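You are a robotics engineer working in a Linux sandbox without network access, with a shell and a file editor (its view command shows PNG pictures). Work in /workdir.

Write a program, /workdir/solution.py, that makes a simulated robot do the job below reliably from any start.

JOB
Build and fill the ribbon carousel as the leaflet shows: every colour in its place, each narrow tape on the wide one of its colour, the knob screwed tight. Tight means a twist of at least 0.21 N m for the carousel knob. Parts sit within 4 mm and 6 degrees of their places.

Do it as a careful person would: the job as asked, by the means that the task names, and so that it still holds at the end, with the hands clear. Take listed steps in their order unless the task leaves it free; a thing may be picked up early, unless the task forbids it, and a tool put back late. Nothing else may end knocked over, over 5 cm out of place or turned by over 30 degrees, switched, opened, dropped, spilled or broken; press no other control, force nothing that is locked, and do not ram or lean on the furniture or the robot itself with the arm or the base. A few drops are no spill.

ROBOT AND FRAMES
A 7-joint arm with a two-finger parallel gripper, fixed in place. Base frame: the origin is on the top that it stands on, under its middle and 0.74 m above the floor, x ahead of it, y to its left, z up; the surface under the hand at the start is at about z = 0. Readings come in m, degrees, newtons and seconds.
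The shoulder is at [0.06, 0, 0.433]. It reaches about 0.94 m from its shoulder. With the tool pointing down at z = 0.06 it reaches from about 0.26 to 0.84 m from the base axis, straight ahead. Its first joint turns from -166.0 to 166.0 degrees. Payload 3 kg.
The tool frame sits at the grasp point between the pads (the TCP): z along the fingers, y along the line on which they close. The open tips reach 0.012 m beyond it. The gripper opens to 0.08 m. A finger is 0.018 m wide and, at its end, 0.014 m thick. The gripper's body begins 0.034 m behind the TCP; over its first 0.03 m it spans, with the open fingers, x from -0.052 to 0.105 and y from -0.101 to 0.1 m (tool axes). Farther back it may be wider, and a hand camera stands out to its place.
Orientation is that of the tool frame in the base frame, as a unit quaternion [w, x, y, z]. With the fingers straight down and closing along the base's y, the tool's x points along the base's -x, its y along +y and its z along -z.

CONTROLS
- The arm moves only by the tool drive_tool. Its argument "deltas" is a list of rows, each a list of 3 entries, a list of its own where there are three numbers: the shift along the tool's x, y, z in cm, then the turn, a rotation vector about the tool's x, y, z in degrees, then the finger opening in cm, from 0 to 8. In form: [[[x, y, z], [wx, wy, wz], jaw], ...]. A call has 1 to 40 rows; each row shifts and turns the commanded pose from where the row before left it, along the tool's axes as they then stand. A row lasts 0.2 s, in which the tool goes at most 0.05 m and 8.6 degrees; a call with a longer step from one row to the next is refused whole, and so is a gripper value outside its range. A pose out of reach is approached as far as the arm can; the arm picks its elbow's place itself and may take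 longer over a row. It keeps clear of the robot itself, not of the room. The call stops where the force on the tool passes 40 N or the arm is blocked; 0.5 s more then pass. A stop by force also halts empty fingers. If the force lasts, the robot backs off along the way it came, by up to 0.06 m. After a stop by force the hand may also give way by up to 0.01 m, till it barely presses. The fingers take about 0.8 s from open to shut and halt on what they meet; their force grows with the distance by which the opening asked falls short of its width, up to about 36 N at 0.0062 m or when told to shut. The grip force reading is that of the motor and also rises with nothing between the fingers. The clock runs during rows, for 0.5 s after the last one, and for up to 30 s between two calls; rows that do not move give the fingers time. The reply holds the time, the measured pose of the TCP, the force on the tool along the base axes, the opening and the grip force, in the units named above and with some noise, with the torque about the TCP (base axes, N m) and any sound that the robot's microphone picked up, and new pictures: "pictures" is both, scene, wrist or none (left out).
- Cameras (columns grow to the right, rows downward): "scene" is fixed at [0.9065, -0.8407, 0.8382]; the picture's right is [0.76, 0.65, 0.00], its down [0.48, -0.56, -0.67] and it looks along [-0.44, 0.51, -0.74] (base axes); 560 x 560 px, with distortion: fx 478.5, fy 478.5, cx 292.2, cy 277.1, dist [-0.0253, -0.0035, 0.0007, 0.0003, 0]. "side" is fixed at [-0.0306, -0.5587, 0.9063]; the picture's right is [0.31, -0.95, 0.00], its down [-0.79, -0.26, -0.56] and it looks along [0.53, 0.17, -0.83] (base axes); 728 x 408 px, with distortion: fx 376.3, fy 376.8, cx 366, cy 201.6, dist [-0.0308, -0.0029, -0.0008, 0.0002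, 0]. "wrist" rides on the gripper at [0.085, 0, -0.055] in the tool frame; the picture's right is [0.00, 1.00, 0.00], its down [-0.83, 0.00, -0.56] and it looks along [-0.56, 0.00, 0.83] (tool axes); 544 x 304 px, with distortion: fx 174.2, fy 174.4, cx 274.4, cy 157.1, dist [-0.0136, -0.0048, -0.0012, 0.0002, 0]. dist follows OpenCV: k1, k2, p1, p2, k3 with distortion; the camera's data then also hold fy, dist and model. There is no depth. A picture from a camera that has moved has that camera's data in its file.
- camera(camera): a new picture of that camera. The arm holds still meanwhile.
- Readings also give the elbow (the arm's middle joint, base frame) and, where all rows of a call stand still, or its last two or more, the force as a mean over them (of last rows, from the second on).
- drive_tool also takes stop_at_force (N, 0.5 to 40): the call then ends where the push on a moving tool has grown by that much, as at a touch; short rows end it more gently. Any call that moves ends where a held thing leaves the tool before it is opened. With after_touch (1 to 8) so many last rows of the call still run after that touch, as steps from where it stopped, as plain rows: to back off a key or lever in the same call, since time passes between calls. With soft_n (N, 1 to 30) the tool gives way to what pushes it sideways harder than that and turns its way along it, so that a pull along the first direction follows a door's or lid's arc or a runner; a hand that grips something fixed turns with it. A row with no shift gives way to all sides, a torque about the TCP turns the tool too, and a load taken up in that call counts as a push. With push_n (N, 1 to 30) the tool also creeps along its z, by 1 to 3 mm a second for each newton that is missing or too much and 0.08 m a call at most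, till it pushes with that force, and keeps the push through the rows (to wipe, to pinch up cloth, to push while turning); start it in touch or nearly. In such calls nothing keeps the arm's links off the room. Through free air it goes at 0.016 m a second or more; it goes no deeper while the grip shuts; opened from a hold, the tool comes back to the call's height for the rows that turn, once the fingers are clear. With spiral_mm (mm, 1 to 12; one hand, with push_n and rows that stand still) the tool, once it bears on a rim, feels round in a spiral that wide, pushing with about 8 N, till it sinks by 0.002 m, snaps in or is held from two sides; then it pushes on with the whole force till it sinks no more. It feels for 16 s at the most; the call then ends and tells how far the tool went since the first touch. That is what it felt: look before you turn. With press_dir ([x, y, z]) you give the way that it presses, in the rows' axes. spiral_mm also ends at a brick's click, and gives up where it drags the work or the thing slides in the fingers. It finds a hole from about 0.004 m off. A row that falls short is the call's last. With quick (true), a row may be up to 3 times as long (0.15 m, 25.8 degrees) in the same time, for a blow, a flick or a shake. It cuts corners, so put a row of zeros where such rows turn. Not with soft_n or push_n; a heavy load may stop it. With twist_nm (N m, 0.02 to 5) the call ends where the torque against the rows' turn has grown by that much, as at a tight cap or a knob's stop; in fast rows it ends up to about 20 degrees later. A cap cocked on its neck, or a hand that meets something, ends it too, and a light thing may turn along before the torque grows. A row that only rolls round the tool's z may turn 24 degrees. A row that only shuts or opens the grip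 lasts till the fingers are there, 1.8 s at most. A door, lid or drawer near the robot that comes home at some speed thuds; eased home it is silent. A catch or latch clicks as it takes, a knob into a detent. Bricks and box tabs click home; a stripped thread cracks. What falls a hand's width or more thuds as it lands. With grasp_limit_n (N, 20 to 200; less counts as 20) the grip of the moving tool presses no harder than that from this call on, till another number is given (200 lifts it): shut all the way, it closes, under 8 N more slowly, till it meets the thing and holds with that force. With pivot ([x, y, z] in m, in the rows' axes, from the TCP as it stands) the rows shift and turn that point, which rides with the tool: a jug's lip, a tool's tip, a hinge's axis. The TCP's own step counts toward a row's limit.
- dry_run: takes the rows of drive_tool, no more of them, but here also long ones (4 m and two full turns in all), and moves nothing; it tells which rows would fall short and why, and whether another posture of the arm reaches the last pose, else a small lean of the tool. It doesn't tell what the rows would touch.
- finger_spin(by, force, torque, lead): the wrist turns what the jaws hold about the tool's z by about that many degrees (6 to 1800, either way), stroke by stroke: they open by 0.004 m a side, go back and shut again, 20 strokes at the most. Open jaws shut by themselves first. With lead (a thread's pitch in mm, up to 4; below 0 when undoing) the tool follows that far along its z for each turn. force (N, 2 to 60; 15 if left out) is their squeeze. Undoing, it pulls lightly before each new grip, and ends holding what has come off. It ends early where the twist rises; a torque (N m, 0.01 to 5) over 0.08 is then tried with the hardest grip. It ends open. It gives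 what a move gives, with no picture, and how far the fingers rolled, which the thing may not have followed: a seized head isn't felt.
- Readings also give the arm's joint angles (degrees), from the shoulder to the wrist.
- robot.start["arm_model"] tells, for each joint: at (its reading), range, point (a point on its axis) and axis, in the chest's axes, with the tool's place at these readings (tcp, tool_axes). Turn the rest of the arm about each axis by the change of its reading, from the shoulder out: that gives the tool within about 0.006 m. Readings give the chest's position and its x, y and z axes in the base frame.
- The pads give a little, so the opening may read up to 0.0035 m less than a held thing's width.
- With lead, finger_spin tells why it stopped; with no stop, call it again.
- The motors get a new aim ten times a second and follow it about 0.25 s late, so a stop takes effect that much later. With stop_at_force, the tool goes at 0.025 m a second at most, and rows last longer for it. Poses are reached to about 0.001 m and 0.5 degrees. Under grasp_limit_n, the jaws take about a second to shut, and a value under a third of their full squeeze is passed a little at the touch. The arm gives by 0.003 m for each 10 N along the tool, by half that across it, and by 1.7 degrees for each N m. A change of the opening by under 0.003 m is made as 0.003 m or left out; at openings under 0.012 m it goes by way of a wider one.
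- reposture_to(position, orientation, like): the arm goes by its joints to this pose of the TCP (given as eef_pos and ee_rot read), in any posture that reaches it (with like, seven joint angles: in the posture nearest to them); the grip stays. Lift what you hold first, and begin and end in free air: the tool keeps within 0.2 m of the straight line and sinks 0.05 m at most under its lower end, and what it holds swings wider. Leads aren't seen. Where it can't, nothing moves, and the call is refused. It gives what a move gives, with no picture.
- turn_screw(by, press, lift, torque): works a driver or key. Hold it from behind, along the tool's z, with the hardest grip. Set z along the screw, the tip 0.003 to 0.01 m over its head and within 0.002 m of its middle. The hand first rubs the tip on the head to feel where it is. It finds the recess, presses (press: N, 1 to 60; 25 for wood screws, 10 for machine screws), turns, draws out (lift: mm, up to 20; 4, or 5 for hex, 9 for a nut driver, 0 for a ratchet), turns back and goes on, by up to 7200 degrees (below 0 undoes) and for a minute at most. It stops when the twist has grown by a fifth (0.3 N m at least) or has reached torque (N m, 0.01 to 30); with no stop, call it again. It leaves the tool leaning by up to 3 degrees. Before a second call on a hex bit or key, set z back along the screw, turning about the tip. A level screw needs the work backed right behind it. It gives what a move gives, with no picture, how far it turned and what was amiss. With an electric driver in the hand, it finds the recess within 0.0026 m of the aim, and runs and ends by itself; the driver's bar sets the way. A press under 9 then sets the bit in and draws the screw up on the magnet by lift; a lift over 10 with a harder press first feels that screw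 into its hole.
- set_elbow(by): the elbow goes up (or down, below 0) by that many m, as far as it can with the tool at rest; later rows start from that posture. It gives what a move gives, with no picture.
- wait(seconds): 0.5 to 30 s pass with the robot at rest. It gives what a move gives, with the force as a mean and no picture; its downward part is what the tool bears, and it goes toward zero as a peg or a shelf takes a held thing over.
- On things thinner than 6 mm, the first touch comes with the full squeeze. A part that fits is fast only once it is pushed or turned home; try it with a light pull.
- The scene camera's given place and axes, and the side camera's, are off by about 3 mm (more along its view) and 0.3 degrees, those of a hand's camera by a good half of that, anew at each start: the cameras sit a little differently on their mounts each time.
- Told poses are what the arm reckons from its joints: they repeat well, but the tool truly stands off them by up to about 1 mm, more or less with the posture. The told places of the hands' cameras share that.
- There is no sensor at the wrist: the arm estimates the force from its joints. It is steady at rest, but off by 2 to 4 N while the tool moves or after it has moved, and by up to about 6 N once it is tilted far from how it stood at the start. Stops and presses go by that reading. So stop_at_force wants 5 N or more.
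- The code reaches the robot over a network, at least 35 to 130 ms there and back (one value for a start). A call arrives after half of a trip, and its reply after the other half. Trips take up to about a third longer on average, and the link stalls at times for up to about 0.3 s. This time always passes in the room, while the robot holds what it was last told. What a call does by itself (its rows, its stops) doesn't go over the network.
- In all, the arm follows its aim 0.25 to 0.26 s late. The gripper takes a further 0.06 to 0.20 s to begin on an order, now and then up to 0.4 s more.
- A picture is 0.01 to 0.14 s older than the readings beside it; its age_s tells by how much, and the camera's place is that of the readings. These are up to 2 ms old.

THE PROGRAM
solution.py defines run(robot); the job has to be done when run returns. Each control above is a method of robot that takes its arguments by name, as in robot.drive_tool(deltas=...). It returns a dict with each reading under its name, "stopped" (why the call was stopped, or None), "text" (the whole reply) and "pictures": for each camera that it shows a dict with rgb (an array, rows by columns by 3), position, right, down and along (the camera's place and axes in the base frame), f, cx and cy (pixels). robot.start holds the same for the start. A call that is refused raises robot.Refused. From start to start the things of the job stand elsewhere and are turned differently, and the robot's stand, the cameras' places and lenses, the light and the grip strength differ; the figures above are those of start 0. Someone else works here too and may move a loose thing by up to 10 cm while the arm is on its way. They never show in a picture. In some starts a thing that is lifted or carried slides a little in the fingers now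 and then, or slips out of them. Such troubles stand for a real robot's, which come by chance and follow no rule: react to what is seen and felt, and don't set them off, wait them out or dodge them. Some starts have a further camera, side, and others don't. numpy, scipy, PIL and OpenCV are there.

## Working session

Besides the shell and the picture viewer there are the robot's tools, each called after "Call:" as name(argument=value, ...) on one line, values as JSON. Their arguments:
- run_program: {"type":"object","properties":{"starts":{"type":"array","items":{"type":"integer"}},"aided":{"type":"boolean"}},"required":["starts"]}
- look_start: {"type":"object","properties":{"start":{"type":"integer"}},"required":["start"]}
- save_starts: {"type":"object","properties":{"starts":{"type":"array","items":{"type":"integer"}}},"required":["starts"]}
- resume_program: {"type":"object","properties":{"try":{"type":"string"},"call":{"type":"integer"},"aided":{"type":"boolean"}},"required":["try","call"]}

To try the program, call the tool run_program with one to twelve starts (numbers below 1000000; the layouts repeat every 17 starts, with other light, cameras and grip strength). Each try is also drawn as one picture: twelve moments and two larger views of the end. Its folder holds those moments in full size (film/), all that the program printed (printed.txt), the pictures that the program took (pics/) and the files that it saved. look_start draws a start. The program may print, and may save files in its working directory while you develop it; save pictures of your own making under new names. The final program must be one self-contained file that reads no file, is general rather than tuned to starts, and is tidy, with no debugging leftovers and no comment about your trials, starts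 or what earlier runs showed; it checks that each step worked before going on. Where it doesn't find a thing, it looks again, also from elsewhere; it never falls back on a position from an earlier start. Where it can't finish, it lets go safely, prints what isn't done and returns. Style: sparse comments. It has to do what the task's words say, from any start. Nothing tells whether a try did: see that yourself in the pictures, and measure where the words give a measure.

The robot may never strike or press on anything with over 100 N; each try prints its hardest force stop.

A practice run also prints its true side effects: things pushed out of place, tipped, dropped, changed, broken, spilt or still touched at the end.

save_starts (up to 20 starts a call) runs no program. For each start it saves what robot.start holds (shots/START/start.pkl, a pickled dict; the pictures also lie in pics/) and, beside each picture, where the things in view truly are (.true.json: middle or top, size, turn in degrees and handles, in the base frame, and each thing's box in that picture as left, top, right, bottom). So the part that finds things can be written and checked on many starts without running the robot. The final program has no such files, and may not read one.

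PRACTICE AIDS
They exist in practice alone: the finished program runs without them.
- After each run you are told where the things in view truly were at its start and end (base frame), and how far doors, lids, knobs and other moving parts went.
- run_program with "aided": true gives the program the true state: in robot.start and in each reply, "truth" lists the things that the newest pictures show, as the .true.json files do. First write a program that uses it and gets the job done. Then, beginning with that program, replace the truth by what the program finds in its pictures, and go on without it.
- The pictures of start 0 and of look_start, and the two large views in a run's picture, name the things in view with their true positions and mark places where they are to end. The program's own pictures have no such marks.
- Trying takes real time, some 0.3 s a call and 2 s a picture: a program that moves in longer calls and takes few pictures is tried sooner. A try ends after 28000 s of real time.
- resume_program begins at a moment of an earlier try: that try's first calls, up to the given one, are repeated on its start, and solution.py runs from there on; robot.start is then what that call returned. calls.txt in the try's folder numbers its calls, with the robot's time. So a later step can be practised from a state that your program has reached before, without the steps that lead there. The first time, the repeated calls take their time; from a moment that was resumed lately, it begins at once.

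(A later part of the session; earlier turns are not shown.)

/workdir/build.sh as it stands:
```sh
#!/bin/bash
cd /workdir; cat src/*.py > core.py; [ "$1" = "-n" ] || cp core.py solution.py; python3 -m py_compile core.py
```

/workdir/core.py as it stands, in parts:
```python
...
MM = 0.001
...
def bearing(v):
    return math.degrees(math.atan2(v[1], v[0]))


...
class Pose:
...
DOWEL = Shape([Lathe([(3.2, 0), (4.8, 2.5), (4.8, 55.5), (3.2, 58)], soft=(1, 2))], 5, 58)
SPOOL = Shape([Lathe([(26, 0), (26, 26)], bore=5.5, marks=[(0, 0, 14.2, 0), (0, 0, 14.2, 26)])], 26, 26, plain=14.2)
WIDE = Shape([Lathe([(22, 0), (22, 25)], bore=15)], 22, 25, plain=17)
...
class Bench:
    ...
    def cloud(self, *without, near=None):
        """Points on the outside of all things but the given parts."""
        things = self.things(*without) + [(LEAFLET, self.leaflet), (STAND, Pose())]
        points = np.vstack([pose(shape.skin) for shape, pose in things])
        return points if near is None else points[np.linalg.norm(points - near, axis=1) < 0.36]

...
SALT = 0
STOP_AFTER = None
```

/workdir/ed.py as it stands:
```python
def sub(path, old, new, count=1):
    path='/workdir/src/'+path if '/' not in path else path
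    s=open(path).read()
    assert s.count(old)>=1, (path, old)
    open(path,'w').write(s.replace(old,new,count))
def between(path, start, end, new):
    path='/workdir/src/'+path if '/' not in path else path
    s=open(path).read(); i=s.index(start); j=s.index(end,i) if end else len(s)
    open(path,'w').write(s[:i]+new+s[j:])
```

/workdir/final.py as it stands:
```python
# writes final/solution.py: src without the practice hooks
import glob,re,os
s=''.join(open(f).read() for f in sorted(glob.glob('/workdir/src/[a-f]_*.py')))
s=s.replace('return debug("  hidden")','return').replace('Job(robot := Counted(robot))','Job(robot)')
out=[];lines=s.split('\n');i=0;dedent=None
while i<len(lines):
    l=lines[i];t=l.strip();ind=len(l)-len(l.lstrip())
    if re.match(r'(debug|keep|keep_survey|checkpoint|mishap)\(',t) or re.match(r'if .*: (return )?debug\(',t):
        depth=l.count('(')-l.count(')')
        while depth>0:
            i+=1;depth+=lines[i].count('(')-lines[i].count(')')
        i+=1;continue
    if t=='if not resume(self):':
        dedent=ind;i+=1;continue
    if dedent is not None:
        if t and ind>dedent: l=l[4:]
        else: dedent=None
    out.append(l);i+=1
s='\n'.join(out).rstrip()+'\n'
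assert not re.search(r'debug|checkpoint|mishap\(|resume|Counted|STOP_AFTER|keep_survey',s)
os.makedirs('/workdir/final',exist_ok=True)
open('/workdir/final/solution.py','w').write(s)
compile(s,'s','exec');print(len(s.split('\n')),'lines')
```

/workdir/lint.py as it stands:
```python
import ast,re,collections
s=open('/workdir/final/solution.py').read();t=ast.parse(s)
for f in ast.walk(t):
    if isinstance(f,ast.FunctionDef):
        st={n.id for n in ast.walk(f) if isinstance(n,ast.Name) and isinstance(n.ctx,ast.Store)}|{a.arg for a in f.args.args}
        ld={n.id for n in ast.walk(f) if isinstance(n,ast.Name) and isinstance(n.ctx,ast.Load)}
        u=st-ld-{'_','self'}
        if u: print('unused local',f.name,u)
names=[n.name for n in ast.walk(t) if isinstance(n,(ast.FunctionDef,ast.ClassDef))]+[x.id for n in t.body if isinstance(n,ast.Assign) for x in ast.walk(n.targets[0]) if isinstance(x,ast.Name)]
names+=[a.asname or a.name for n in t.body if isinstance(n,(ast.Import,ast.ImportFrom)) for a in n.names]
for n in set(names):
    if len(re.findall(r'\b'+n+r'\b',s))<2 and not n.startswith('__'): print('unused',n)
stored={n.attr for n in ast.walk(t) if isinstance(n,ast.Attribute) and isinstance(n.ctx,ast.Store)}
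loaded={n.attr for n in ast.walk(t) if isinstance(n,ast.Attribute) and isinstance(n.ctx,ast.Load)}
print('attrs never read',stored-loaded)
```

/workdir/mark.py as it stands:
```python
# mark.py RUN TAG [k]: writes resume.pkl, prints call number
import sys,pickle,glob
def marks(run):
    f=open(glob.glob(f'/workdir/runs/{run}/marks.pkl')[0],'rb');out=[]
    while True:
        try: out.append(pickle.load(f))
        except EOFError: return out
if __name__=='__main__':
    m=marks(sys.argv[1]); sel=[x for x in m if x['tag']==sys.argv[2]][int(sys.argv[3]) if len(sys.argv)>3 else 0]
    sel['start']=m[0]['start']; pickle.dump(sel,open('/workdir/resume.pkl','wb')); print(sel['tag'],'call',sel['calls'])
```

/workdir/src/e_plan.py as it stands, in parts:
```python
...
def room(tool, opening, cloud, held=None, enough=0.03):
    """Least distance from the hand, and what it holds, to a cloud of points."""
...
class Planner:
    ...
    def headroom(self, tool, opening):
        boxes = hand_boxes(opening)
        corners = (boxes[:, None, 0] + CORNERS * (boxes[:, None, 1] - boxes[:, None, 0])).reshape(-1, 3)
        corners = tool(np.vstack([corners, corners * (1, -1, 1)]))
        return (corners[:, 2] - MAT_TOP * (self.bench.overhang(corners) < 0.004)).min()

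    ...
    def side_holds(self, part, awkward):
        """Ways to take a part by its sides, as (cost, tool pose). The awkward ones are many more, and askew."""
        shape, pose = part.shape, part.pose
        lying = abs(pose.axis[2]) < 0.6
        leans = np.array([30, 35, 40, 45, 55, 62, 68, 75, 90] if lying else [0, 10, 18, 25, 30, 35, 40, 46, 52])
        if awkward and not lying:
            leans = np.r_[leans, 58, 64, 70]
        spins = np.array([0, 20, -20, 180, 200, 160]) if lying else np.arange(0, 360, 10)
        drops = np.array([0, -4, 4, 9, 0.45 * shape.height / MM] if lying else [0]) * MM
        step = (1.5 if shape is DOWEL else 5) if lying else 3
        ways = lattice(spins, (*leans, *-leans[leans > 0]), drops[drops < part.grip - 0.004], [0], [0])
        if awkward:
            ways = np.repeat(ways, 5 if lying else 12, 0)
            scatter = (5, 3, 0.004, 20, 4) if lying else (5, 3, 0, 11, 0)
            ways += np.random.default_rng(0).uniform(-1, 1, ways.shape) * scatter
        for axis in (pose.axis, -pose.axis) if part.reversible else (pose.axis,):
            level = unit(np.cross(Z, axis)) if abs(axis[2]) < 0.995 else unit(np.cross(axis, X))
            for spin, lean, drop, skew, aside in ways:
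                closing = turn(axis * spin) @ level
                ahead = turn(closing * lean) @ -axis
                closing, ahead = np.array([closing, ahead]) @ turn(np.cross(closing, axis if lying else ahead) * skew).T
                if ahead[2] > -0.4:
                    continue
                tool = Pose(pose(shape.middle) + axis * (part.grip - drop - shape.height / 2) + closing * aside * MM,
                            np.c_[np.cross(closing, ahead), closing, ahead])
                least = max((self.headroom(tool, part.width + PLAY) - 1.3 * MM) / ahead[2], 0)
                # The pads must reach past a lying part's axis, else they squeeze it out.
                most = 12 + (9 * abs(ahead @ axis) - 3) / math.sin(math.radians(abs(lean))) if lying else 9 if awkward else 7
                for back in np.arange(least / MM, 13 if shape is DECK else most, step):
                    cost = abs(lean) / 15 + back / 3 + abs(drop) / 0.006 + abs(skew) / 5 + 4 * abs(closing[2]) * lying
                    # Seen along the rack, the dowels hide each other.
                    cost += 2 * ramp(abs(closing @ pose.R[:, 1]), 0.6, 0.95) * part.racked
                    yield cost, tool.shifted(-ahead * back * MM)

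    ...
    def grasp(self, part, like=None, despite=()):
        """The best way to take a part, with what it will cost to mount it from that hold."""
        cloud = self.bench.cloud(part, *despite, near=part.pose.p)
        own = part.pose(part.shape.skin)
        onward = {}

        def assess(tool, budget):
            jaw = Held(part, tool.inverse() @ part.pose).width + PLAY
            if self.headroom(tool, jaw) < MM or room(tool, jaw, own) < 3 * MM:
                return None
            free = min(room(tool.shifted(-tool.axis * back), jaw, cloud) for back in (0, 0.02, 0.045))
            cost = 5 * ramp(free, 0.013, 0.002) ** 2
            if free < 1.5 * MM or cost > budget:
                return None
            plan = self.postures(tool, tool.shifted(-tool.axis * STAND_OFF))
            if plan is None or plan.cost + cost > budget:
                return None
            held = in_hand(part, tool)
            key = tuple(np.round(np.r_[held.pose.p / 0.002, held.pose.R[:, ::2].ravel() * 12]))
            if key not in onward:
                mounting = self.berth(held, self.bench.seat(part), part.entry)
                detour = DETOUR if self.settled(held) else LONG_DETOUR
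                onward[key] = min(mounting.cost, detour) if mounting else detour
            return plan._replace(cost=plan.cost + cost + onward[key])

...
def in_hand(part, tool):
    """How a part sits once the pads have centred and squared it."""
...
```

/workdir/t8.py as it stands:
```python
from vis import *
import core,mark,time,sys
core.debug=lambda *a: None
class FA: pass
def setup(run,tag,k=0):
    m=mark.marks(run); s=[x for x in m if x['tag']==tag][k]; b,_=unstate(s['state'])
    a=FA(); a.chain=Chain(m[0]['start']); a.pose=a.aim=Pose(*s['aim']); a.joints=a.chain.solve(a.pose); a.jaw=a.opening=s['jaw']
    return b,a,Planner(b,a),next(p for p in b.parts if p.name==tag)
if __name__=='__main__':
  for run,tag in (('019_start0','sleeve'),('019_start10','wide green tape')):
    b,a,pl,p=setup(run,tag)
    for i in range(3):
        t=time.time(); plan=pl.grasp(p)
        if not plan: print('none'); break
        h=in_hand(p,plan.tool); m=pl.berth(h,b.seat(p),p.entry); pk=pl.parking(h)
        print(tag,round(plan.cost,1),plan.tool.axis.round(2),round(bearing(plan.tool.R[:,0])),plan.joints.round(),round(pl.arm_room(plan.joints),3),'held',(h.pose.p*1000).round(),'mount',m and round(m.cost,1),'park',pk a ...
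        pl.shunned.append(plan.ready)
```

```bash
cd /workdir && python3 - <<'E'
from ed import *
sub('e_plan.py','''                most = 12 + (9 * abs(ahead @ axis) - 3) / math.sin(math.radians(abs(lean))) if lying else 9 if awkward else 7
''','''                most = 12 + (9 * abs(ahead @ axis) - 3) / math.sin(math.radians(abs(lean))) if lying else shallowest
''')
sub('e_plan.py','''        step = (1.5 if shape is DOWEL else 5) if lying else 3
''','''        step = (1.5 if shape is DOWEL else 5) if lying else 3
        shallowest = 7 if not awkward else 16 if shape in (SPOOL, WIDE) else 9
''')
sub('e_plan.py','''            if self.headroom(tool, jaw) < MM or room(tool, jaw, own) < 3 * MM:
                return None
''','''            if room(tool, jaw, close, enough=2 * MM) < 1.5 * MM:
                return None
            if self.headroom(tool, jaw) < MM or room(tool, jaw, own) < 3 * MM:
                return None
''')
sub('e_plan.py','''        own = part.pose(part.shape.skin)
        onward = {}
''','''        close = cloud[np.linalg.norm(cloud - part.pose.p, axis=1) < 0.14][::3]
        own = part.pose(part.shape.skin)
        onward = {}
''')
E
./build.sh -n; cat > t54.py <<'E'
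from t8 import *
import cProfile,pstats
b,a,pl,p=setup('044_start104','red spool',2)
p.pose=Pose((0.4329,0.1986,0.008),p.pose.R)
print(len(b.cloud(p,near=p.pose.p)))
pr=cProfile.Profile(); pr.enable()
t=time.time(); plan=pl.grasp(p); pr.disable()
print(time.time()-t, plan and (plan.cost, plan.tool.p, plan.tool.axis, bearing(plan.tool.R[:,0]), room(plan.tool,.066,b.cloud(p)), in_hand(p,plan.tool).pose.p))
pstats.Stats(pr).sort_stats('cumtime').print_stats(14)
E
python3 t54.py | cut -c1-170
```

```text
4390
15.83311939239502 (np.float64(9.861321480175082), array([0.43689936, 0.19713151, 0.03589046]), array([-0.29455721,  0.10747779, -0.94957073]), 170.90491140340103, np.floa
         7716112 function calls (7716105 primitive calls) in 15.818 seconds

   Ordered by: cumulative time
   List reduced from 219 to 14 due to restriction <14>

   ncalls  tottime  percall  cumtime  percall filename:lineno(function)
        1    0.039    0.039   15.833   15.833 /workdir/core.py:1262(grasp)
      8/3    0.065    0.008   11.770    3.923 /workdir/core.py:1160(cheapest)
    26184    0.133    0.000   11.691    0.000 /workdir/core.py:1269(assess)
    27542    4.668    0.000    9.914    0.000 /workdir/core.py:1144(room)
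    26610    0.628    0.000    4.012    0.000 /workdir/core.py:1211(side_holds)
   552755    2.716    0.000    2.716    0.000 {method 'reduce' of 'numpy.ufunc' objects}
     1406    0.005    0.000    1.085    0.001 {built-in method builtins.min}
     1212    0.008    0.000    0.952    0.001 /workdir/core.py:1275(<genexpr>)
      150    0.003    0.000    0.940    0.006 /workdir/core.py:1199(postures)
      300    0.015    0.000    0.812    0.003 /workdir/core.py:973(solve)
   258393    0.168    0.000    0.746    0.000 {method 'min' of 'numpy.ndarray' objects}
```

```bash
cd /workdir && python3 - <<'E'
from ed import *
sub('e_plan.py','''        close = cloud[np.linalg.norm(cloud - part.pose.p, axis=1) < 0.14][::3]
''','')
sub('e_plan.py','''            if room(tool, jaw, close, enough=2 * MM) < 1.5 * MM:
                return None
            if self.headroom(tool, jaw) < MM or room(tool, jaw, own) < 3 * MM:
''','''            if room(tool, jaw, cloud[::4]) < MM or self.headroom(tool, jaw) < MM or room(tool, jaw, own) < 3 * MM:
''')
E
./build.sh; python3 t54.py | head -2 | cut -c1-330;  sed -i 's/^STOP_AFTER = None/STOP_AFTER = "deck"/' solution.py && python3 mark.py 044_start104 'red spool' 1
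```

```text
4390
15.80322003364563 (np.float64(9.861321480175082), array([0.43689936, 0.19713151, 0.03589046]), array([-0.29455721,  0.10747779, -0.94957073]), 170.90491140340103, np.float64(0.0050256453499033064), array([-0.00463005, -0.        ,  0.02783927]))
red spool call 156
```

Call:
resume_program(try="044_start104", call=156)

```text
start 104: the program ran to its end; ended at 341 s after 23 calls; force stops 0; side effects: none; picture: runs/047_start104/film.png
truly, at the start (base frame, m): spool dowel middle [0.616, 0.01, 0.038], turned 45.0 degrees; ribbon spool middle [0.409, 0.1, 0.022], turned 45.0 degrees; spool dowel middle [0.647, 0.042, 0.038], turned 45.0 degrees; ribbon spool middle [0.81, 0.369, 0.022], turned -119.0 degrees; spool dowel middle [0.679, 0.074, 0.038], turned 45.0 degrees; ribbon spool middle [0.716, 0.207, 0.022], turned 136.0 degrees; spool dowel middle [0.711, 0.106, 0.038], turned 45.0 degrees; ribbon spool middle [0.472, 0.037, 0.022], turned 45.0 degrees; carousel deck middle [0.37, -0.056, 0.035], turned -41.0 degrees; wide washi tape roll middle [0.734, 0.313, 0.022], turned 45.0 degrees; narrow washi tape roll middle [0.576, -0.091, 0.017], turned 96.0 degrees; wide washi tape roll middle [0.503, -0.122, 0.022], turned -94.0 degrees; narrow washi tape roll middle [0.678, 0.468, 0.013], turned 51.0 degrees; wide washi tape roll middle [0.695, 0.377, 0.022], turned -10.0 degrees; narrow washi tape roll middle [0.799, 0.275, 0.017], turned 0.0 degrees; wide washi tape roll middle [0.782, 0.103, 0.022], turned 0.0 degrees
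truly, at the end (base frame, m): spool dowel middle [0.598, 0.211, 0.044], turned 127.0 degrees; ribbon spool middle [0.597, 0.212, 0.044], turned 37.0 degrees; spool dowel middle [0.509, 0.211, 0.044], turned -129.0 degrees; ribbon spool middle [0.509, 0.211, 0.044], turned 33.0 degrees; spool dowel middle [0.51, 0.123, 0.044], turned 59.0 degrees; ribbon spool middle [0.51, 0.123, 0.044], turned 22.0 degrees; spool dowel middle [0.598, 0.124, 0.044], turned 177.0 degrees; ribbon spool middle [0.599, 0.124, 0.044], turned 20.0 degrees; carousel deck middle [0.37, -0.056, 0.035], turned -41.0 degrees; wide washi tape roll middle [0.734, 0.313, 0.022], turned 45.0 degrees; narrow washi tape roll middle [0.576, -0.091, 0.017], turned 96.0 degrees; wide washi tape roll middle [0.503, -0.122, 0.022], turned -94.0 degrees; narrow washi tape roll middle [0.678, 0.468, 0.013], turned 51.0 degrees; wide washi tape roll middle [0.695, 0.377, 0.022], turned -10.0 degrees; narrow washi tape roll middle [0.799, 0.275, 0.017], turned 0.0 degrees; wide washi tape roll middle [0.782, 0.103, 0.022], turned 0.0 degrees
Not done: deck, wide green tape, wide yellow tape, wide blue tape, wide pink tape, narrow green tape, narrow yellow tape, narrow blue tape, narrow pink tape, sleeve, knob.
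```

```bash
cd /workdir; ./build.sh -n; python3 final.py; python3 lint.py; cp final/solution.py solution.py; cp final/solution.py final/sol_048.py; wc -l solution.py; awk 'length>125' solution.py | wc -l; grep -n -E "open\(|pickle|truth|debug|import" solution.py; diff final/sol_042.py solution.py
```

```text
1883 lines
unused local edges {'eye'}
attrs never read set()
1882 solution.py
0
2:import copy
3:import math
4:from collections import namedtuple
5:from functools import cached_property
6:from itertools import groupby
8:import cv2
9:import numpy as np
10:from scipy.optimize import linear_sum_assignment
11:from scipy.sparse.csgraph import dijkstra
12:from scipy.spatial.transform import Rotation
564c564
<         self.blanks = []
---
>         self.blanks, self.trouble = [], f"the {name} does not sit in its place"
1097c1097
<                  [(-52, -1, -110), (-20, 17, -56)], [(20, -1, -100), (70, 16, -50)],
---
>                  [(-53, -1, -110), (-20, 17, -43)], [(20, -1, -100), (70, 16, -50)],
1185a1186,1188
>     def failures(self, ready):
>         return sum(alike(ready, pose, 0.035, 25) for pose in self.shunned)
> 
1195,1196c1198
<         failures = sum(alike(ready, pose, 0.035, 25) for pose in self.shunned)
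<         cost = np.abs(joints - self.arm.joints).max() / 500 + 2 * ramp(free, 0.04, 0.014) + 5 * failures
---
>         cost = np.abs(joints - self.arm.joints).max() / 500 + 2 * ramp(free, 0.04, 0.014) + 5 * self.failures(ready)
1208a1211
>         shallowest = 7 if not awkward else 16 if shape in (SPOOL, WIDE) else 9
1226c1229
<                 most = 12 + (9 * abs(ahead @ axis) - 3) / math.sin(math.radians(abs(lean))) if lying else 9 if awkward else 7
---
>                 most = 12 + (9 * abs(ahead @ axis) - 3) / math.sin(math.radians(abs(lean))) if lying else shallowest
1257c1260
<             if self.headroom(tool, jaw) < MM or room(tool, jaw, own) < 3 * MM:
---
>             if room(tool, jaw, cloud[::4]) < MM or self.headroom(tool, jaw) < MM or room(tool, jaw, own) < 3 * MM:
1277,1279c1280,1285
<         plans = (cheapest([(cost + change(tool), tool) for cost, tool in holds], assess)
<                  for holds in (self.side_holds(part, False), self.end_holds(part), self.side_holds(part, True)))
<         return next(filter(None, plans), None)
---
>         plans = []
>         for holds in (self.side_holds(part, False), self.end_holds(part), self.side_holds(part, True)):
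>             plans.append(cheapest([(cost + change(tool), tool) for cost, tool in holds], assess))
>             if plans[-1] and self.failures(plans[-1].ready) < 2:
>                 break
>         return min(filter(None, plans), key=lambda plan: plan.cost, default=None)
1566c1572
<                 raise HemmedIn(f"no way to take the {part.name}")
---
>                 raise HemmedIn(f"the {part.name} is out of reach or hemmed in")
1689c1695
<             arm.move(arm.aim.shifted(Z * (tool.p[2] + rest - 0.003 - arm.aim.p[2])), pace=0.003, stop_at_force=7)
---
>             arm.move(arm.aim.shifted(Z * (tool.p[2] + rest - arm.aim.p[2])), pace=0.003, stop_at_force=7)
1827c1833,1834
<                 except HemmedIn:
---
>                 except HemmedIn as trouble:
>                     part.trouble = str(trouble)
1832a1840
>                 part.trouble = str(trouble)
1852c1860
<                 raise Trouble("a step of the leaflet could not be finished")
---
>                 raise Trouble("; ".join(part.trouble for part in step if not part.mounted))
```

Call:
run_program(starts=[107,108,109,110,111,112,113,114,115,116,117,118])

```text
start 107: the program ran to its end; ended at 792 s after 366 calls; force stops 0; side effects: none; picture: runs/048_start107/film.png
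truly, at the start (base frame, m): spool dowel middle [0.393, -0.478, 0.038], turned 0.0 degrees; ribbon spool middle [0.31, -0.249, 0.022], turned -111.0 degrees; spool dowel middle [0.438, -0.478, 0.038], turned 0.0 degrees; ribbon spool middle [0.809, -0.384, 0.022], turned 153.0 degrees; spool dowel middle [0.483, -0.478, 0.038], turned 0.0 degrees; ribbon spool middle [0.746, -0.492, 0.022], turned -156.0 degrees; spool dowel middle [0.528, -0.478, 0.038], turned 0.0 degrees; ribbon spool middle [0.308, -0.518, 0.022], turned -57.0 degrees; carousel deck middle [0.17, -0.303, 0.035], turned 0.0 degrees; wide washi tape roll middle [0.45, -0.552, 0.019], turned -115.0 degrees; narrow washi tape roll middle [0.303, -0.443, 0.017], turned -171.0 degrees; wide washi tape roll middle [0.21, -0.499, 0.022], turned 20.0 degrees; narrow washi tape roll middle [0.765, -0.218, 0.017], turned -111.0 degrees; wide washi tape roll middle [0.607, -0.516, 0.022], turned 104.0 degrees; narrow washi tape roll middle [0.63, -0.333, 0.017], turned 0.0 degrees; wide washi tape roll middle [0.319, -0.36, 0.022], turned -93.0 degrees
truly, at the end (base frame, m): spool dowel middle [0.519, -0.322, 0.044], turned 94.0 degrees; ribbon spool middle [0.518, -0.322, 0.044], turned 150.0 degrees; spool dowel middle [0.455, -0.262, 0.044], turned 177.0 degrees; ribbon spool middle [0.456, -0.262, 0.044], turned 64.0 degrees; spool dowel middle [0.395, -0.326, 0.044], turned 6.0 degrees; ribbon spool middle [0.396, -0.325, 0.044], turned -64.0 degrees; spool dowel middle [0.458, -0.386, 0.044], turned 140.0 degrees; ribbon spool middle [0.459, -0.386, 0.044], turned -36.0 degrees; carousel deck middle [0.456, -0.324, 0.088], turned 90.0 degrees; wide washi tape roll middle [0.494, -0.286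, 0.081], turned -143.0 degrees; narrow washi tape roll middle [0.494, -0.286, 0.101], turned 138.0 degrees; wide washi tape roll middle [0.419, -0.286, 0.082], turned -20.0 degrees; narrow washi tape roll middle [0.417, -0.286, 0.102], turned 140.0 degrees; wide washi tape roll middle [0.419, -0.362, 0.082], turned 134.0 degrees; narrow washi tape roll middle [0.419, -0.362, 0.102], turned -100.0 degrees; wide washi tape roll middle [0.494, -0.362, 0.081], turned -3.0 degrees
The carousel is built and its knob is tight.

start 108: the program ran to its end; ended at 795 s after 371 calls; force stops 0; side effects: none; picture: runs/048_start108/film.png
truly, at the start (base frame, m): spool dowel middle [0.342, -0.478, 0.038], turned 0.0 degrees; ribbon spool middle [0.26, -0.268, 0.022], turned 0.0 degrees; spool dowel middle [0.387, -0.478, 0.038], turned 0.0 degrees; ribbon spool middle [0.607, -0.5, 0.022], turned -4.0 degrees; spool dowel middle [0.432, -0.478, 0.038], turned 0.0 degrees; ribbon spool middle [0.553, -0.261, 0.022], turned 171.0 degrees; spool dowel middle [0.477, -0.478, 0.038], turned 0.0 degrees; ribbon spool middle [0.471, -0.541, 0.022], turned -160.0 degrees; carousel deck middle [0.12, -0.303, 0.035], turned 0.0 degrees; wide washi tape roll middle [0.708, -0.206, 0.02], turned -3.0 degrees; narrow washi tape roll middle [0.265, -0.479, 0.017], turned 158.0 degrees; wide washi tape roll middle [0.024, -0.475, 0.02], turned 160.0 degrees; narrow washi tape roll middle [0.558, -0.341, 0.017], turned -79.0 degrees; wide washi tape roll middle [0.803, -0.252, 0.018], turned 165.0 degrees; narrow washi tape roll middle [0.369, -0.537, 0.017], turned 96.0 degrees; wide washi tape roll middle [0.693, -0.516, 0.022], turned 63.0 degrees
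truly, at the end (base frame, m): spool dowel middle [0.471, -0.323, 0.044], turned 11.0 degrees; ribbon spool middle [0.471, -0.322, 0.044], turned 11.0 degrees; spool dowel middle [0.409, -0.261, 0.044], turned 174.0 degrees; ribbon spool middle [0.408, -0.261, 0.044], turned -163.0 degrees; spool dowel middle [0.347, -0.323, 0.044], turned 10.0 degrees; ribbon spool middle [0.347, -0.324, 0.044], turned 132.0 degrees; spool dowel middle [0.409, -0.385, 0.044], turned 126.0 degrees; ribbon spool middle [0.409, -0.386, 0.044], turned -179.0 degrees; carousel deck middle [0.41, -0.323, 0.088], turned 0.0 degrees; wide washi tape roll middle [0.449, -0.286, 0.082], turned 74.0 degrees; narrow washi tape roll middle [0.448, -0.285, 0.102], turned 29.0 degrees; wide washi tape roll middle [0.372, -0.286, 0.081], turned 131.0 degrees; narrow washi tape roll middle [0.372, -0.286, 0.101], turned 141.0 degrees; wide washi tape roll middle [0.371, -0.362, 0.081], turned -83.0 degrees; narrow washi tape roll middle [0.372, -0.362, 0.101], turned 85.0 degrees; wide washi tape roll middle [0.448, -0.362, 0.081], turned -166.0 degrees
The carousel is built and its knob is tight.

start 109: the program ran to its end; ended at 764 s after 357 calls; force stops 0; side effects: none; picture: runs/048_start109/film.png
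truly, at the start (base frame, m): spool dowel middle [0.545, -0.06, 0.038], turned 45.0 degrees; ribbon spool middle [0.421, -0.139, 0.022], turned 45.0 degrees; spool dowel middle [0.577, -0.029, 0.038], turned 45.0 degrees; ribbon spool middle [0.642, -0.045, 0.022], turned 125.0 degrees; spool dowel middle [0.608, 0.003, 0.038], turned 45.0 degrees; ribbon spool middle [0.576, 0.213, 0.022], turned 154.0 degrees; spool dowel middle [0.64, 0.035, 0.038], turned 45.0 degrees; ribbon spool middle [0.494, -0.189, 0.022], turned 80.0 degrees; carousel deck middle [0.264, -0.094, 0.035], turned 45.0 degrees; wide washi tape roll middle [0.764, 0.238, 0.022], turned 48.0 degrees; narrow washi tape roll middle [0.584, -0.109, 0.017], turned -164.0 degrees; wide washi tape roll middle [0.385, -0.031, 0.022], turned 68.0 degrees; narrow washi tape roll middle [0.653, 0.414, 0.017], turned 113.0 degrees; wide washi tape roll middle [0.848, 0.208, 0.022], turned -47.0 degrees; narrow washi tape roll middle [0.768, 0.086, 0.017], turned -123.0 degrees; wide washi tape roll middle [0.676, 0.183, 0.022], turned -17.0 degrees
truly, at the end (base frame, m): spool dowel middle [0.527, 0.14, 0.044], turned 134.0 degrees; ribbon spool middle [0.528, 0.14, 0.044], turned -71.0 degrees; spool dowel middle [0.439, 0.14, 0.044], turned -131.0 degrees; ribbon spool middle [0.439, 0.139, 0.044], turned 1.0 degrees; spool dowel middle [0.44, 0.052, 0.044], turned 131.0 degrees; ribbon spool middle [0.439, 0.051, 0.044], turned 129.0 degrees; spool dowel middle [0.527, 0.053, 0.044], turned 170.0 degrees; ribbon spool middle [0.527, 0.052, 0.044], turned 94.0 degrees; carousel deck middle [0.483, 0.096, 0.088], turned 45.0 degrees; wide washi tape roll middle [0.483, 0.151, 0.081], turned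 -126.0 degrees; narrow washi tape roll middle [0.482, 0.15, 0.101], turned 152.0 degrees; wide washi tape roll middle [0.429, 0.095, 0.081], turned 13.0 degrees; narrow washi tape roll middle [0.429, 0.096, 0.101], turned -92.0 degrees; wide washi tape roll middle [0.484, 0.041, 0.082], turned 68.0 degrees; narrow washi tape roll middle [0.484, 0.042, 0.102], turned 142.0 degrees; wide washi tape roll middle [0.537, 0.096, 0.081], turned -61.0 degrees
The carousel is built and its knob is tight.

start 110: the program ran to its end; ended at 777 s after 373 calls; force stops 0; side effects: none; picture: runs/048_start110/film.png
truly, at the start (base frame, m): spool dowel middle [0.478, 0.343, 0.038], turned 90.0 degrees; ribbon spool middle [0.436, 0.176, 0.022], turned -142.0 degrees; spool dowel middle [0.478, 0.388, 0.038], turned 90.0 degrees; ribbon spool middle [0.269, 0.554, 0.022], turned 80.0 degrees; spool dowel middle [0.478, 0.433, 0.038], turned 90.0 degrees; ribbon spool middle [0.36, 0.646, 0.022], turned 120.0 degrees; spool dowel middle [0.478, 0.478, 0.038], turned 90.0 degrees; ribbon spool middle [0.531, 0.166, 0.022], turned -171.0 degrees; carousel deck middle [0.303, 0.12, 0.035], turned 90.0 degrees; wide washi tape roll middle [0.236, 0.787, 0.022], turned -157.0 degrees; narrow washi tape roll middle [0.55, 0.472, 0.015], turned -142.0 degrees; wide washi tape roll middle [0.464, 0.035, 0.022], turned 93.0 degrees; narrow washi tape roll middle [0.258, 0.663, 0.017], turned 57.0 degrees; wide washi tape roll middle [0.31, 0.785, 0.022], turned -177.0 degrees; narrow washi tape roll middle [0.435, 0.565, 0.017], turned -136.0 degrees; wide washi tape roll middle [0.52, 0.618, 0.022], turned -91.0 degrees
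truly, at the end (base frame, m): spool dowel middle [0.322, 0.471, 0.044], turned -168.0 degrees; ribbon spool middle [0.322, 0.471, 0.044], turned -170.0 degrees; spool dowel middle [0.262, 0.408, 0.044], turned -85.0 degrees; ribbon spool middle [0.262, 0.407, 0.044], turned -48.0 degrees; spool dowel middle [0.325, 0.347, 0.044], turned 96.0 degrees; ribbon spool middle [0.326, 0.347, 0.044], turned 50.0 degrees; spool dowel middle [0.386, 0.411, 0.044], turned -161.0 degrees; ribbon spool middle [0.387, 0.411, 0.044], turned -100.0 degrees; carousel deck middle [0.324, 0.41, 0.088], turned -177.0 degrees; wide washi tape roll middle [0.283, 0.446, 0.081], turned 85.0 degrees; narrow washi tape roll middle [0.283, 0.446, 0.101], turned 180.0 degrees; wide washi tape roll middle [0.288, 0.37, 0.081], turned -4.0 degrees; narrow washi tape roll middle [0.288, 0.37, 0.101], turned -70.0 degrees; wide washi tape roll middle [0.364, 0.374, 0.082], turned -44.0 degrees; narrow washi tape roll middle [0.364, 0.374, 0.102], turned -173.0 degrees; wide washi tape roll middle [0.36, 0.451, 0.081], turned 32.0 degrees
sleeve: the sleeve left the fingers; trying again
The carousel is built and its knob is tight.

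start 111: the program ran to its end; ended at 863 s after 390 calls; force stops 0; side effects: none; picture: runs/048_start111/film.png
truly, at the start (base frame, m): spool dowel middle [0.545, -0.06, 0.038], turned 45.0 degrees; ribbon spool middle [0.609, -0.076, 0.022], turned -76.0 degrees; spool dowel middle [0.577, -0.029, 0.038], turned 45.0 degrees; ribbon spool middle [0.614, 0.178, 0.022], turned 45.0 degrees; spool dowel middle [0.608, 0.003, 0.038], turned 45.0 degrees; ribbon spool middle [0.55, 0.242, 0.022], turned 45.0 degrees; spool dowel middle [0.64, 0.035, 0.038], turned 45.0 degrees; ribbon spool middle [0.496, -0.075, 0.022], turned 46.0 degrees; carousel deck middle [0.264, -0.094, 0.035], turned 45.0 degrees; wide washi tape roll middle [0.687, 0.359, 0.022], turned 86.0 degrees; narrow washi tape roll middle [0.39, -0.252, 0.017], turned -154.0 degrees; wide washi tape roll middle [0.392, -0.004, 0.022], turned 168.0 degrees; narrow washi tape roll middle [0.744, 0.075, 0.017], turned -117.0 degrees; wide washi tape roll middle [0.575, 0.367, 0.018], turned 12.0 degrees; narrow washi tape roll middle [0.791, 0.34, 0.014], turned -148.0 degrees; wide washi tape roll middle [0.828, 0.261, 0.022], turned 80.0 degrees
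truly, at the end (base frame, m): spool dowel middle [0.526, 0.14, 0.044], turned 50.0 degrees; ribbon spool middle [0.528, 0.14, 0.044], turned 140.0 degrees; spool dowel middle [0.439, 0.14, 0.044], turned -59.0 degrees; ribbon spool middle [0.438, 0.139, 0.044], turned -49.0 degrees; spool dowel middle [0.439, 0.052, 0.044], turned 59.0 degrees; ribbon spool middle [0.439, 0.051, 0.044], turned 10.0 degrees; spool dowel middle [0.527, 0.053, 0.044], turned 170.0 degrees; ribbon spool middle [0.527, 0.052, 0.044], turned 91.0 degrees; carousel deck middle [0.483, 0.097, 0.088], turned 44.0 degrees; wide washi tape roll middle [0.483, 0.151, 0.081], turned -156.0 degrees; narrow washi tape roll middle [0.482, 0.151, 0.101], turned 140.0 degrees; wide washi tape roll middle [0.428, 0.097, 0.081], turned -167.0 degrees; narrow washi tape roll middle [0.428, 0.097, 0.101], turned 108.0 degrees; wide washi tape roll middle [0.482, 0.044, 0.081], turned 4.0 degrees; narrow washi tape roll middle [0.482, 0.044, 0.101], turned -69.0 degrees; wide washi tape roll middle [0.536, 0.096, 0.082], turned -157.0 degrees
deck: the deck left the fingers; trying again
wide pink tape: the wide pink tape left the fingers; trying again
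The carousel is built and its knob is tight.

start 112: the program ran to its end; ended at 769 s after 363 calls; force stops 0; side effects: none; picture: runs/048_start112/film.png
truly, at the start (base frame, m): spool dowel middle [0.428, -0.458, 0.038], turned 90.0 degrees; ribbon spool middle [0.253, -0.538, 0.022], turned 15.0 degrees; spool dowel middle [0.428, -0.413, 0.038], turned 90.0 degrees; ribbon spool middle [0.465, -0.169, 0.022], turned -71.0 degrees; spool dowel middle [0.428, -0.368, 0.038], turned 90.0 degrees; ribbon spool middle [0.218, -0.24, 0.022], turned 90.0 degrees; spool dowel middle [0.428, -0.323, 0.038], turned 90.0 degrees; ribbon spool middle [0.486, -0.62, 0.022], turned 34.0 degrees; carousel deck middle [0.253, -0.68, 0.035], turned 90.0 degrees; wide washi tape roll middle [0.479, -0.327, 0.022], turned -42.0 degrees; narrow washi tape roll middle [0.401, -0.548, 0.017], turned 140.0 degrees; wide washi tape roll middle [0.506, -0.48, 0.018], turned 137.0 degrees; narrow washi tape roll middle [0.218, -0.16, 0.017], turned 90.0 degrees; wide washi tape roll middle [0.352, -0.173, 0.022], turned 148.0 degrees; narrow washi tape roll middle [0.28, -0.107, 0.017], turned 177.0 degrees; wide washi tape roll middle [0.216, 0.0, 0.019], turned 15.0 degrees
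truly, at the end (base frame, m): spool dowel middle [0.273, -0.327, 0.044], turned -94.0 degrees; ribbon spool middle [0.272, -0.328, 0.044], turned -93.0 degrees; spool dowel middle [0.211, -0.389, 0.044], turned 89.0 degrees; ribbon spool middle [0.211, -0.39, 0.044], turned -111.0 degrees; spool dowel middle [0.273, -0.451, 0.044], turned -179.0 degrees; ribbon spool middle [0.273, -0.451, 0.044], turned -90.0 degrees; spool dowel middle [0.335, -0.389, 0.044], turned -78.0 degrees; ribbon spool middle [0.336, -0.388, 0.044], turned -46.0 degrees; carousel deck middle [0.273, -0.389, 0.088], turned 91.0 degrees; wide washi tape roll middle [0.234, -0.352, 0.081], turned -81.0 degrees; narrow washi tape roll middle [0.234, -0.351, 0.101], turned 142.0 degrees; wide washi tape roll middle [0.236, -0.428, 0.081], turned 129.0 degrees; narrow washi tape roll middle [0.235, -0.427, 0.101], turned 162.0 degrees; wide washi tape roll middle [0.312, -0.426, 0.082], turned -151.0 degrees; narrow washi tape roll middle [0.312, -0.426, 0.102], turned 28.0 degrees; wide washi tape roll middle [0.309, -0.35, 0.081], turned 56.0 degrees
The carousel is built and its knob is tight.

start 113: the program ran to its end; ended at 714 s after 356 calls; force stops 0; side effects: none; picture: runs/048_start113/film.png
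truly, at the start (base frame, m): spool dowel middle [0.545, -0.06, 0.038], turned 45.0 degrees; ribbon spool middle [0.348, 0.0, 0.022], turned 146.0 degrees; spool dowel middle [0.577, -0.029, 0.038], turned 45.0 degrees; ribbon spool middle [0.663, -0.025, 0.022], turned 60.0 degrees; spool dowel middle [0.608, 0.003, 0.038], turned 45.0 degrees; ribbon spool middle [0.759, 0.221, 0.022], turned 144.0 degrees; spool dowel middle [0.64, 0.035, 0.038], turned 45.0 degrees; ribbon spool middle [0.614, -0.08, 0.022], turned 40.0 degrees; carousel deck middle [0.264, -0.094, 0.035], turned 45.0 degrees; wide washi tape roll middle [0.762, 0.093, 0.022], turned 112.0 degrees; narrow washi tape roll middle [0.557, 0.226, 0.017], turned -20.0 degrees; wide washi tape roll middle [0.511, -0.172, 0.022], turned -21.0 degrees; narrow washi tape roll middle [0.783, 0.345, 0.014], turned -35.0 degrees; wide washi tape roll middle [0.693, 0.386, 0.022], turned -33.0 degrees; narrow washi tape roll middle [0.647, 0.272, 0.017], turned 33.0 degrees; wide washi tape roll middle [0.665, 0.072, 0.022], turned -131.0 degrees
truly, at the end (base frame, m): spool dowel middle [0.527, 0.141, 0.044], turned 132.0 degrees; ribbon spool middle [0.526, 0.141, 0.044], turned 141.0 degrees; spool dowel middle [0.439, 0.141, 0.044], turned -131.0 degrees; ribbon spool middle [0.438, 0.14, 0.044], turned -65.0 degrees; spool dowel middle [0.439, 0.053, 0.044], turned 57.0 degrees; ribbon spool middle [0.439, 0.052, 0.044], turned 39.0 degrees; spool dowel middle [0.527, 0.053, 0.044], turned 59.0 degrees; ribbon spool middle [0.527, 0.052, 0.044], turned 44.0 degrees; carousel deck middle [0.483, 0.097, 0.088], turned 135.0 degrees; wide washi tape roll middle [0.482, 0.151, 0.081], turned 97.0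 degrees; narrow washi tape roll middle [0.482, 0.151, 0.101], turned -15.0 degrees; wide washi tape roll middle [0.428, 0.096, 0.081], turned -105.0 degrees; narrow washi tape roll middle [0.429, 0.097, 0.101], turned -124.0 degrees; wide washi tape roll middle [0.483, 0.043, 0.082], turned -128.0 degrees; narrow washi tape roll middle [0.483, 0.043, 0.102], turned -82.0 degrees; wide washi tape roll middle [0.537, 0.097, 0.081], turned -16.0 degrees
The carousel is built and its knob is tight.

start 114: the program ran to its end; ended at 798 s after 383 calls; force stops 0; side effects: none; picture: runs/048_start114/film.png
truly, at the start (base frame, m): spool dowel middle [0.478, 0.292, 0.038], turned 90.0 degrees; ribbon spool middle [0.549, 0.348, 0.021], turned 51.0 degrees; spool dowel middle [0.478, 0.337, 0.038], turned 90.0 degrees; ribbon spool middle [0.358, 0.51, 0.022], turned 90.0 degrees; spool dowel middle [0.478, 0.382, 0.038], turned 90.0 degrees; ribbon spool middle [0.262, 0.571, 0.022], turned 112.0 degrees; spool dowel middle [0.478, 0.427, 0.038], turned 90.0 degrees; ribbon spool middle [0.529, 0.113, 0.022], turned 35.0 degrees; carousel deck middle [0.308, 0.103, 0.035], turned 7.0 degrees; wide washi tape roll middle [0.364, 0.603, 0.022], turned 25.0 degrees; narrow washi tape roll middle [0.346, 0.229, 0.017], turned 83.0 degrees; wide washi tape roll middle [0.52, 0.242, 0.022], turned -43.0 degrees; narrow washi tape roll middle [0.237, 0.735, 0.017], turned -106.0 degrees; wide washi tape roll middle [0.296, 0.646, 0.022], turned -90.0 degrees; narrow washi tape roll middle [0.514, 0.568, 0.017], turned 179.0 degrees; wide washi tape roll middle [0.551, 0.502, 0.019], turned 1.0 degrees
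truly, at the end (base frame, m): spool dowel middle [0.322, 0.421, 0.044], turned 103.0 degrees; ribbon spool middle [0.321, 0.421, 0.044], turned -102.0 degrees; spool dowel middle [0.26, 0.359, 0.044], turned 14.0 degrees; ribbon spool middle [0.261, 0.358, 0.044], turned 22.0 degrees; spool dowel middle [0.323, 0.297, 0.044], turned 87.0 degrees; ribbon spool middle [0.323, 0.297, 0.044], turned 49.0 degrees; spool dowel middle [0.385, 0.36, 0.044], turned -165.0 degrees; ribbon spool middle [0.385, 0.359, 0.044], turned 106.0 degrees; carousel deck middle [0.322, 0.359, 0.088], turned 0.0 degrees; wide washi tape roll middle [0.285, 0.397, 0.081], turned 35.0 degrees; narrow washi tape roll middle [0.285, 0.396, 0.101], turned -25.0 degrees; wide washi tape roll middle [0.284, 0.321, 0.081], turned -82.0 degrees; narrow washi tape roll middle [0.284, 0.32, 0.101], turned -166.0 degrees; wide washi tape roll middle [0.361, 0.32, 0.082], turned -160.0 degrees; narrow washi tape roll middle [0.361, 0.321, 0.102], turned 138.0 degrees; wide washi tape roll middle [0.361, 0.397, 0.081], turned 28.0 degrees
narrow pink tape: the narrow pink tape left the fingers; trying again
The carousel is built and its knob is tight.

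start 115: the program ran to its end; ended at 829 s after 394 calls; force stops 1, the hardest at 40 N; side effects: none; picture: runs/048_start115/film.png
truly, at the start (base frame, m): spool dowel middle [0.443, -0.428, 0.038], turned 0.0 degrees; ribbon spool middle [0.36, -0.218, 0.022], turned 0.0 degrees; spool dowel middle [0.488, -0.428, 0.038], turned 0.0 degrees; ribbon spool middle [0.67, -0.503, 0.02], turned -104.0 degrees; spool dowel middle [0.533, -0.428, 0.038], turned 0.0 degrees; ribbon spool middle [0.774, -0.322, 0.022], turned 23.0 degrees; spool dowel middle [0.578, -0.428, 0.038], turned 0.0 degrees; ribbon spool middle [0.482, -0.504, 0.019], turned -1.0 degrees; carousel deck middle [0.22, -0.253, 0.035], turned 0.0 degrees; wide washi tape roll middle [0.686, -0.309, 0.022], turned -30.0 degrees; narrow washi tape roll middle [0.381, -0.501, 0.014], turned -60.0 degrees; wide washi tape roll middle [0.274, -0.487, 0.022], turned -67.0 degrees; narrow washi tape roll middle [0.748, -0.233, 0.017], turned -91.0 degrees; wide washi tape roll middle [0.854, -0.285, 0.022], turned 83.0 degrees; narrow washi tape roll middle [0.676, -0.411, 0.017], turned 48.0 degrees; wide washi tape roll middle [0.359, -0.324, 0.022], turned 120.0 degrees
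truly, at the end (base frame, m): spool dowel middle [0.572, -0.274, 0.044], turned -170.0 degrees; ribbon spool middle [0.571, -0.275, 0.044], turned 89.0 degrees; spool dowel middle [0.51, -0.211, 0.044], turned 175.0 degrees; ribbon spool middle [0.51, -0.21, 0.044], turned -155.0 degrees; spool dowel middle [0.447, -0.273, 0.044], turned 4.0 degrees; ribbon spool middle [0.447, -0.272, 0.044], turned -27.0 degrees; spool dowel middle [0.509, -0.336, 0.044], turned 112.0 degrees; ribbon spool middle [0.509, -0.337, 0.044], turned 31.0 degrees; carousel deck middle [0.51, -0.273, 0.088], turned 0.0 degrees; wide washi tape roll middle [0.548, -0.236, 0.081], turned -160.0 degrees; narrow washi tape roll middle [0.548, -0.235, 0.101], turned -72.0 degrees; wide washi tape roll middle [0.471, -0.236, 0.081], turned 173.0 degrees; narrow washi tape roll middle [0.471, -0.235, 0.101], turned 178.0 degrees; wide washi tape roll middle [0.472, -0.312, 0.081], turned 172.0 degrees; narrow washi tape roll middle [0.471, -0.312, 0.101], turned -12.0 degrees; wide washi tape roll middle [0.548, -0.312, 0.081], turned -120.0 degrees
The carousel is built and its knob is tight.

start 116: the program ran to its end; ended at 770 s after 374 calls; force stops 0; side effects: none; picture: runs/048_start116/film.png
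truly, at the start (base frame, m): spool dowel middle [0.343, -0.478, 0.038], turned 0.0 degrees; ribbon spool middle [0.049, -0.447, 0.022], turned 179.0 degrees; spool dowel middle [0.388, -0.478, 0.038], turned 0.0 degrees; ribbon spool middle [0.462, -0.55, 0.02], turned 17.0 degrees; spool dowel middle [0.433, -0.478, 0.038], turned 0.0 degrees; ribbon spool middle [0.747, -0.44, 0.022], turned 3.0 degrees; spool dowel middle [0.478, -0.478, 0.038], turned 0.0 degrees; ribbon spool middle [0.26, -0.358, 0.022], turned 0.0 degrees; carousel deck middle [0.12, -0.303, 0.035], turned 0.0 degrees; wide washi tape roll middle [0.626, -0.403, 0.022], turned -18.0 degrees; narrow washi tape roll middle [0.252, -0.277, 0.017], turned -128.0 degrees; wide washi tape roll middle [0.284, -0.56, 0.018], turned 57.0 degrees; narrow washi tape roll middle [0.568, -0.245, 0.017], turned -7.0 degrees; wide washi tape roll middle [0.769, -0.233, 0.022], turned 58.0 degrees; narrow washi tape roll middle [0.647, -0.515, 0.017], turned -14.0 degrees; wide washi tape roll middle [0.559, -0.523, 0.022], turned -96.0 degrees
truly, at the end (base frame, m): spool dowel middle [0.472, -0.323, 0.044], turned 9.0 degrees; ribbon spool middle [0.472, -0.323, 0.044], turned 23.0 degrees; spool dowel middle [0.409, -0.261, 0.044], turned 179.0 degrees; ribbon spool middle [0.409, -0.261, 0.044], turned -102.0 degrees; spool dowel middle [0.348, -0.323, 0.044], turned 10.0 degrees; ribbon spool middle [0.347, -0.323, 0.044], turned 43.0 degrees; spool dowel middle [0.41, -0.385, 0.044], turned 110.0 degrees; ribbon spool middle [0.409, -0.385, 0.044], turned 30.0 degrees; carousel deck middle [0.409, -0.323, 0.088], turned 2.0 degrees; wide washi tape roll middle [0.446, -0.283, 0.081], turned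 -168.0 degrees; narrow washi tape roll middle [0.446, -0.283, 0.101], turned 173.0 degrees; wide washi tape roll middle [0.369, -0.286, 0.081], turned -34.0 degrees; narrow washi tape roll middle [0.369, -0.286, 0.101], turned -74.0 degrees; wide washi tape roll middle [0.373, -0.362, 0.082], turned 33.0 degrees; narrow washi tape roll middle [0.372, -0.362, 0.102], turned -53.0 degrees; wide washi tape roll middle [0.448, -0.36, 0.081], turned -75.0 degrees
wide blue tape: the wide blue tape left the fingers; trying again
The carousel is built and its knob is tight.

start 117: the program ran to its end; ended at 776 s after 360 calls; force stops 0; side effects: none; picture: runs/048_start117/film.png
truly, at the start (base frame, m): spool dowel middle [0.58, -0.025, 0.038], turned 45.0 degrees; ribbon spool middle [0.374, 0.073, 0.022], turned 178.0 degrees; spool dowel middle [0.612, 0.007, 0.038], turned 45.0 degrees; ribbon spool middle [0.591, 0.286, 0.022], turned 48.0 degrees; spool dowel middle [0.644, 0.039, 0.038], turned 45.0 degrees; ribbon spool middle [0.629, 0.419, 0.019], turned 126.0 degrees; spool dowel middle [0.676, 0.07, 0.038], turned 45.0 degrees; ribbon spool middle [0.415, -0.233, 0.022], turned 59.0 degrees; carousel deck middle [0.299, -0.059, 0.035], turned 45.0 degrees; wide washi tape roll middle [0.783, 0.345, 0.022], turned -70.0 degrees; narrow washi tape roll middle [0.423, 0.001, 0.017], turned -154.0 degrees; wide washi tape roll middle [0.484, -0.176, 0.022], turned 17.0 degrees; narrow washi tape roll middle [0.731, 0.222, 0.017], turned 130.0 degrees; wide washi tape roll middle [0.807, 0.249, 0.022], turned 93.0 degrees; narrow washi tape roll middle [0.622, -0.048, 0.017], turned 122.0 degrees; wide washi tape roll middle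 [0.563, -0.112, 0.022], turned -13.0 degrees
truly, at the end (base frame, m): spool dowel middle [0.562, 0.176, 0.044], turned 124.0 degrees; ribbon spool middle [0.563, 0.175, 0.044], turned 23.0 degrees; spool dowel middle [0.474, 0.176, 0.044], turned -125.0 degrees; ribbon spool middle [0.474, 0.175, 0.044], turned -156.0 degrees; spool dowel middle [0.474, 0.088, 0.044], turned 68.0 degrees; ribbon spool middle [0.474, 0.087, 0.044], turned 38.0 degrees; spool dowel middle [0.562, 0.088, 0.044], turned 170.0 degrees; ribbon spool middle [0.562, 0.088, 0.044], turned 93.0 degrees; carousel deck middle [0.519, 0.132, 0.088], turned 45.0 degrees; wide washi tape roll middle [0.518, 0.186, 0.081], turned -147.0 degrees; narrow washi tape roll middle [0.518, 0.186, 0.101], turned 131.0 degrees; wide washi tape roll middle [0.464, 0.132, 0.081], turned 11.0 degrees; narrow washi tape roll middle [0.464, 0.132, 0.101], turned 14.0 degrees; wide washi tape roll middle [0.518, 0.078, 0.082], turned 88.0 degrees; narrow washi tape roll middle [0.518, 0.077, 0.102], turned 77.0 degrees; wide washi tape roll middle [0.572, 0.131, 0.081], turned 21.0 degrees
The carousel is built and its knob is tight.

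start 118: the program ran to its end; ended at 804 s after 382 calls; force stops 0; side effects: none; picture: runs/048_start118/film.png
truly, at the start (base frame, m): spool dowel middle [0.428, 0.342, 0.038], turned 90.0 degrees; ribbon spool middle [0.218, 0.26, 0.022], turned 90.0 degrees; spool dowel middle [0.428, 0.387, 0.038], turned 90.0 degrees; ribbon spool middle [0.484, 0.467, 0.022], turned 174.0 degrees; spool dowel middle [0.428, 0.432, 0.038], turned 90.0 degrees; ribbon spool middle [0.483, 0.589, 0.022], turned 105.0 degrees; spool dowel middle [0.428, 0.477, 0.038], turned 90.0 degrees; ribbon spool middle [0.296, 0.255, 0.022], turned -32.0 degrees; carousel deck middle [0.253, 0.12, 0.035], turned 90.0 degrees; wide washi tape roll middle [0.452, 0.727, 0.022], turned 88.0 degrees; narrow washi tape roll middle [0.504, 0.26, 0.014], turned 169.0 degrees; wide washi tape roll middle [0.405, 0.033, 0.022], turned 125.0 degrees; narrow washi tape roll middle [0.157, 0.758, 0.015], turned -85.0 degrees; wide washi tape roll middle [0.325, 0.673, 0.022], turned -150.0 degrees; narrow washi tape roll middle [0.217, 0.624, 0.017], turned 17.0 degrees; wide washi tape roll middle [0.314, 0.797, 0.02], turned -16.0 degrees
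truly, at the end (base frame, m): spool dowel middle [0.273, 0.472, 0.044], turned -180.0 degrees; ribbon spool middle [0.273, 0.473, 0.044], turned 119.0 degrees; spool dowel middle [0.211, 0.41, 0.044], turned -92.0 degrees; ribbon spool middle [0.212, 0.409, 0.044], turned 44.0 degrees; spool dowel middle [0.273, 0.348, 0.044], turned 99.0 degrees; ribbon spool middle [0.274, 0.348, 0.044], turned 18.0 degrees; spool dowel middle [0.335, 0.41, 0.044], turned -141.0 degrees; ribbon spool middle [0.336, 0.41, 0.044], turned -16.0 degrees; carousel deck middle [0.274, 0.41, 0.088], turned 90.0 degrees; wide washi tape roll middle [0.236, 0.449, 0.081], turned -68.0 degrees; narrow washi tape roll middle [0.236, 0.449, 0.101], turned 163.0 degrees; wide washi tape roll middle [0.236, 0.372, 0.081], turned 134.0 degrees; narrow washi tape roll middle [0.236, 0.373, 0.101], turned 69.0 degrees; wide washi tape roll middle [0.312, 0.373, 0.081], turned 179.0 degrees; narrow washi tape roll middle [0.312, 0.373, 0.101], turned -104.0 degrees; wide washi tape roll middle [0.312, 0.448, 0.081], turned 134.0 degrees
deck: the deck left the fingers; trying again
The carousel is built and its knob is tight.
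```

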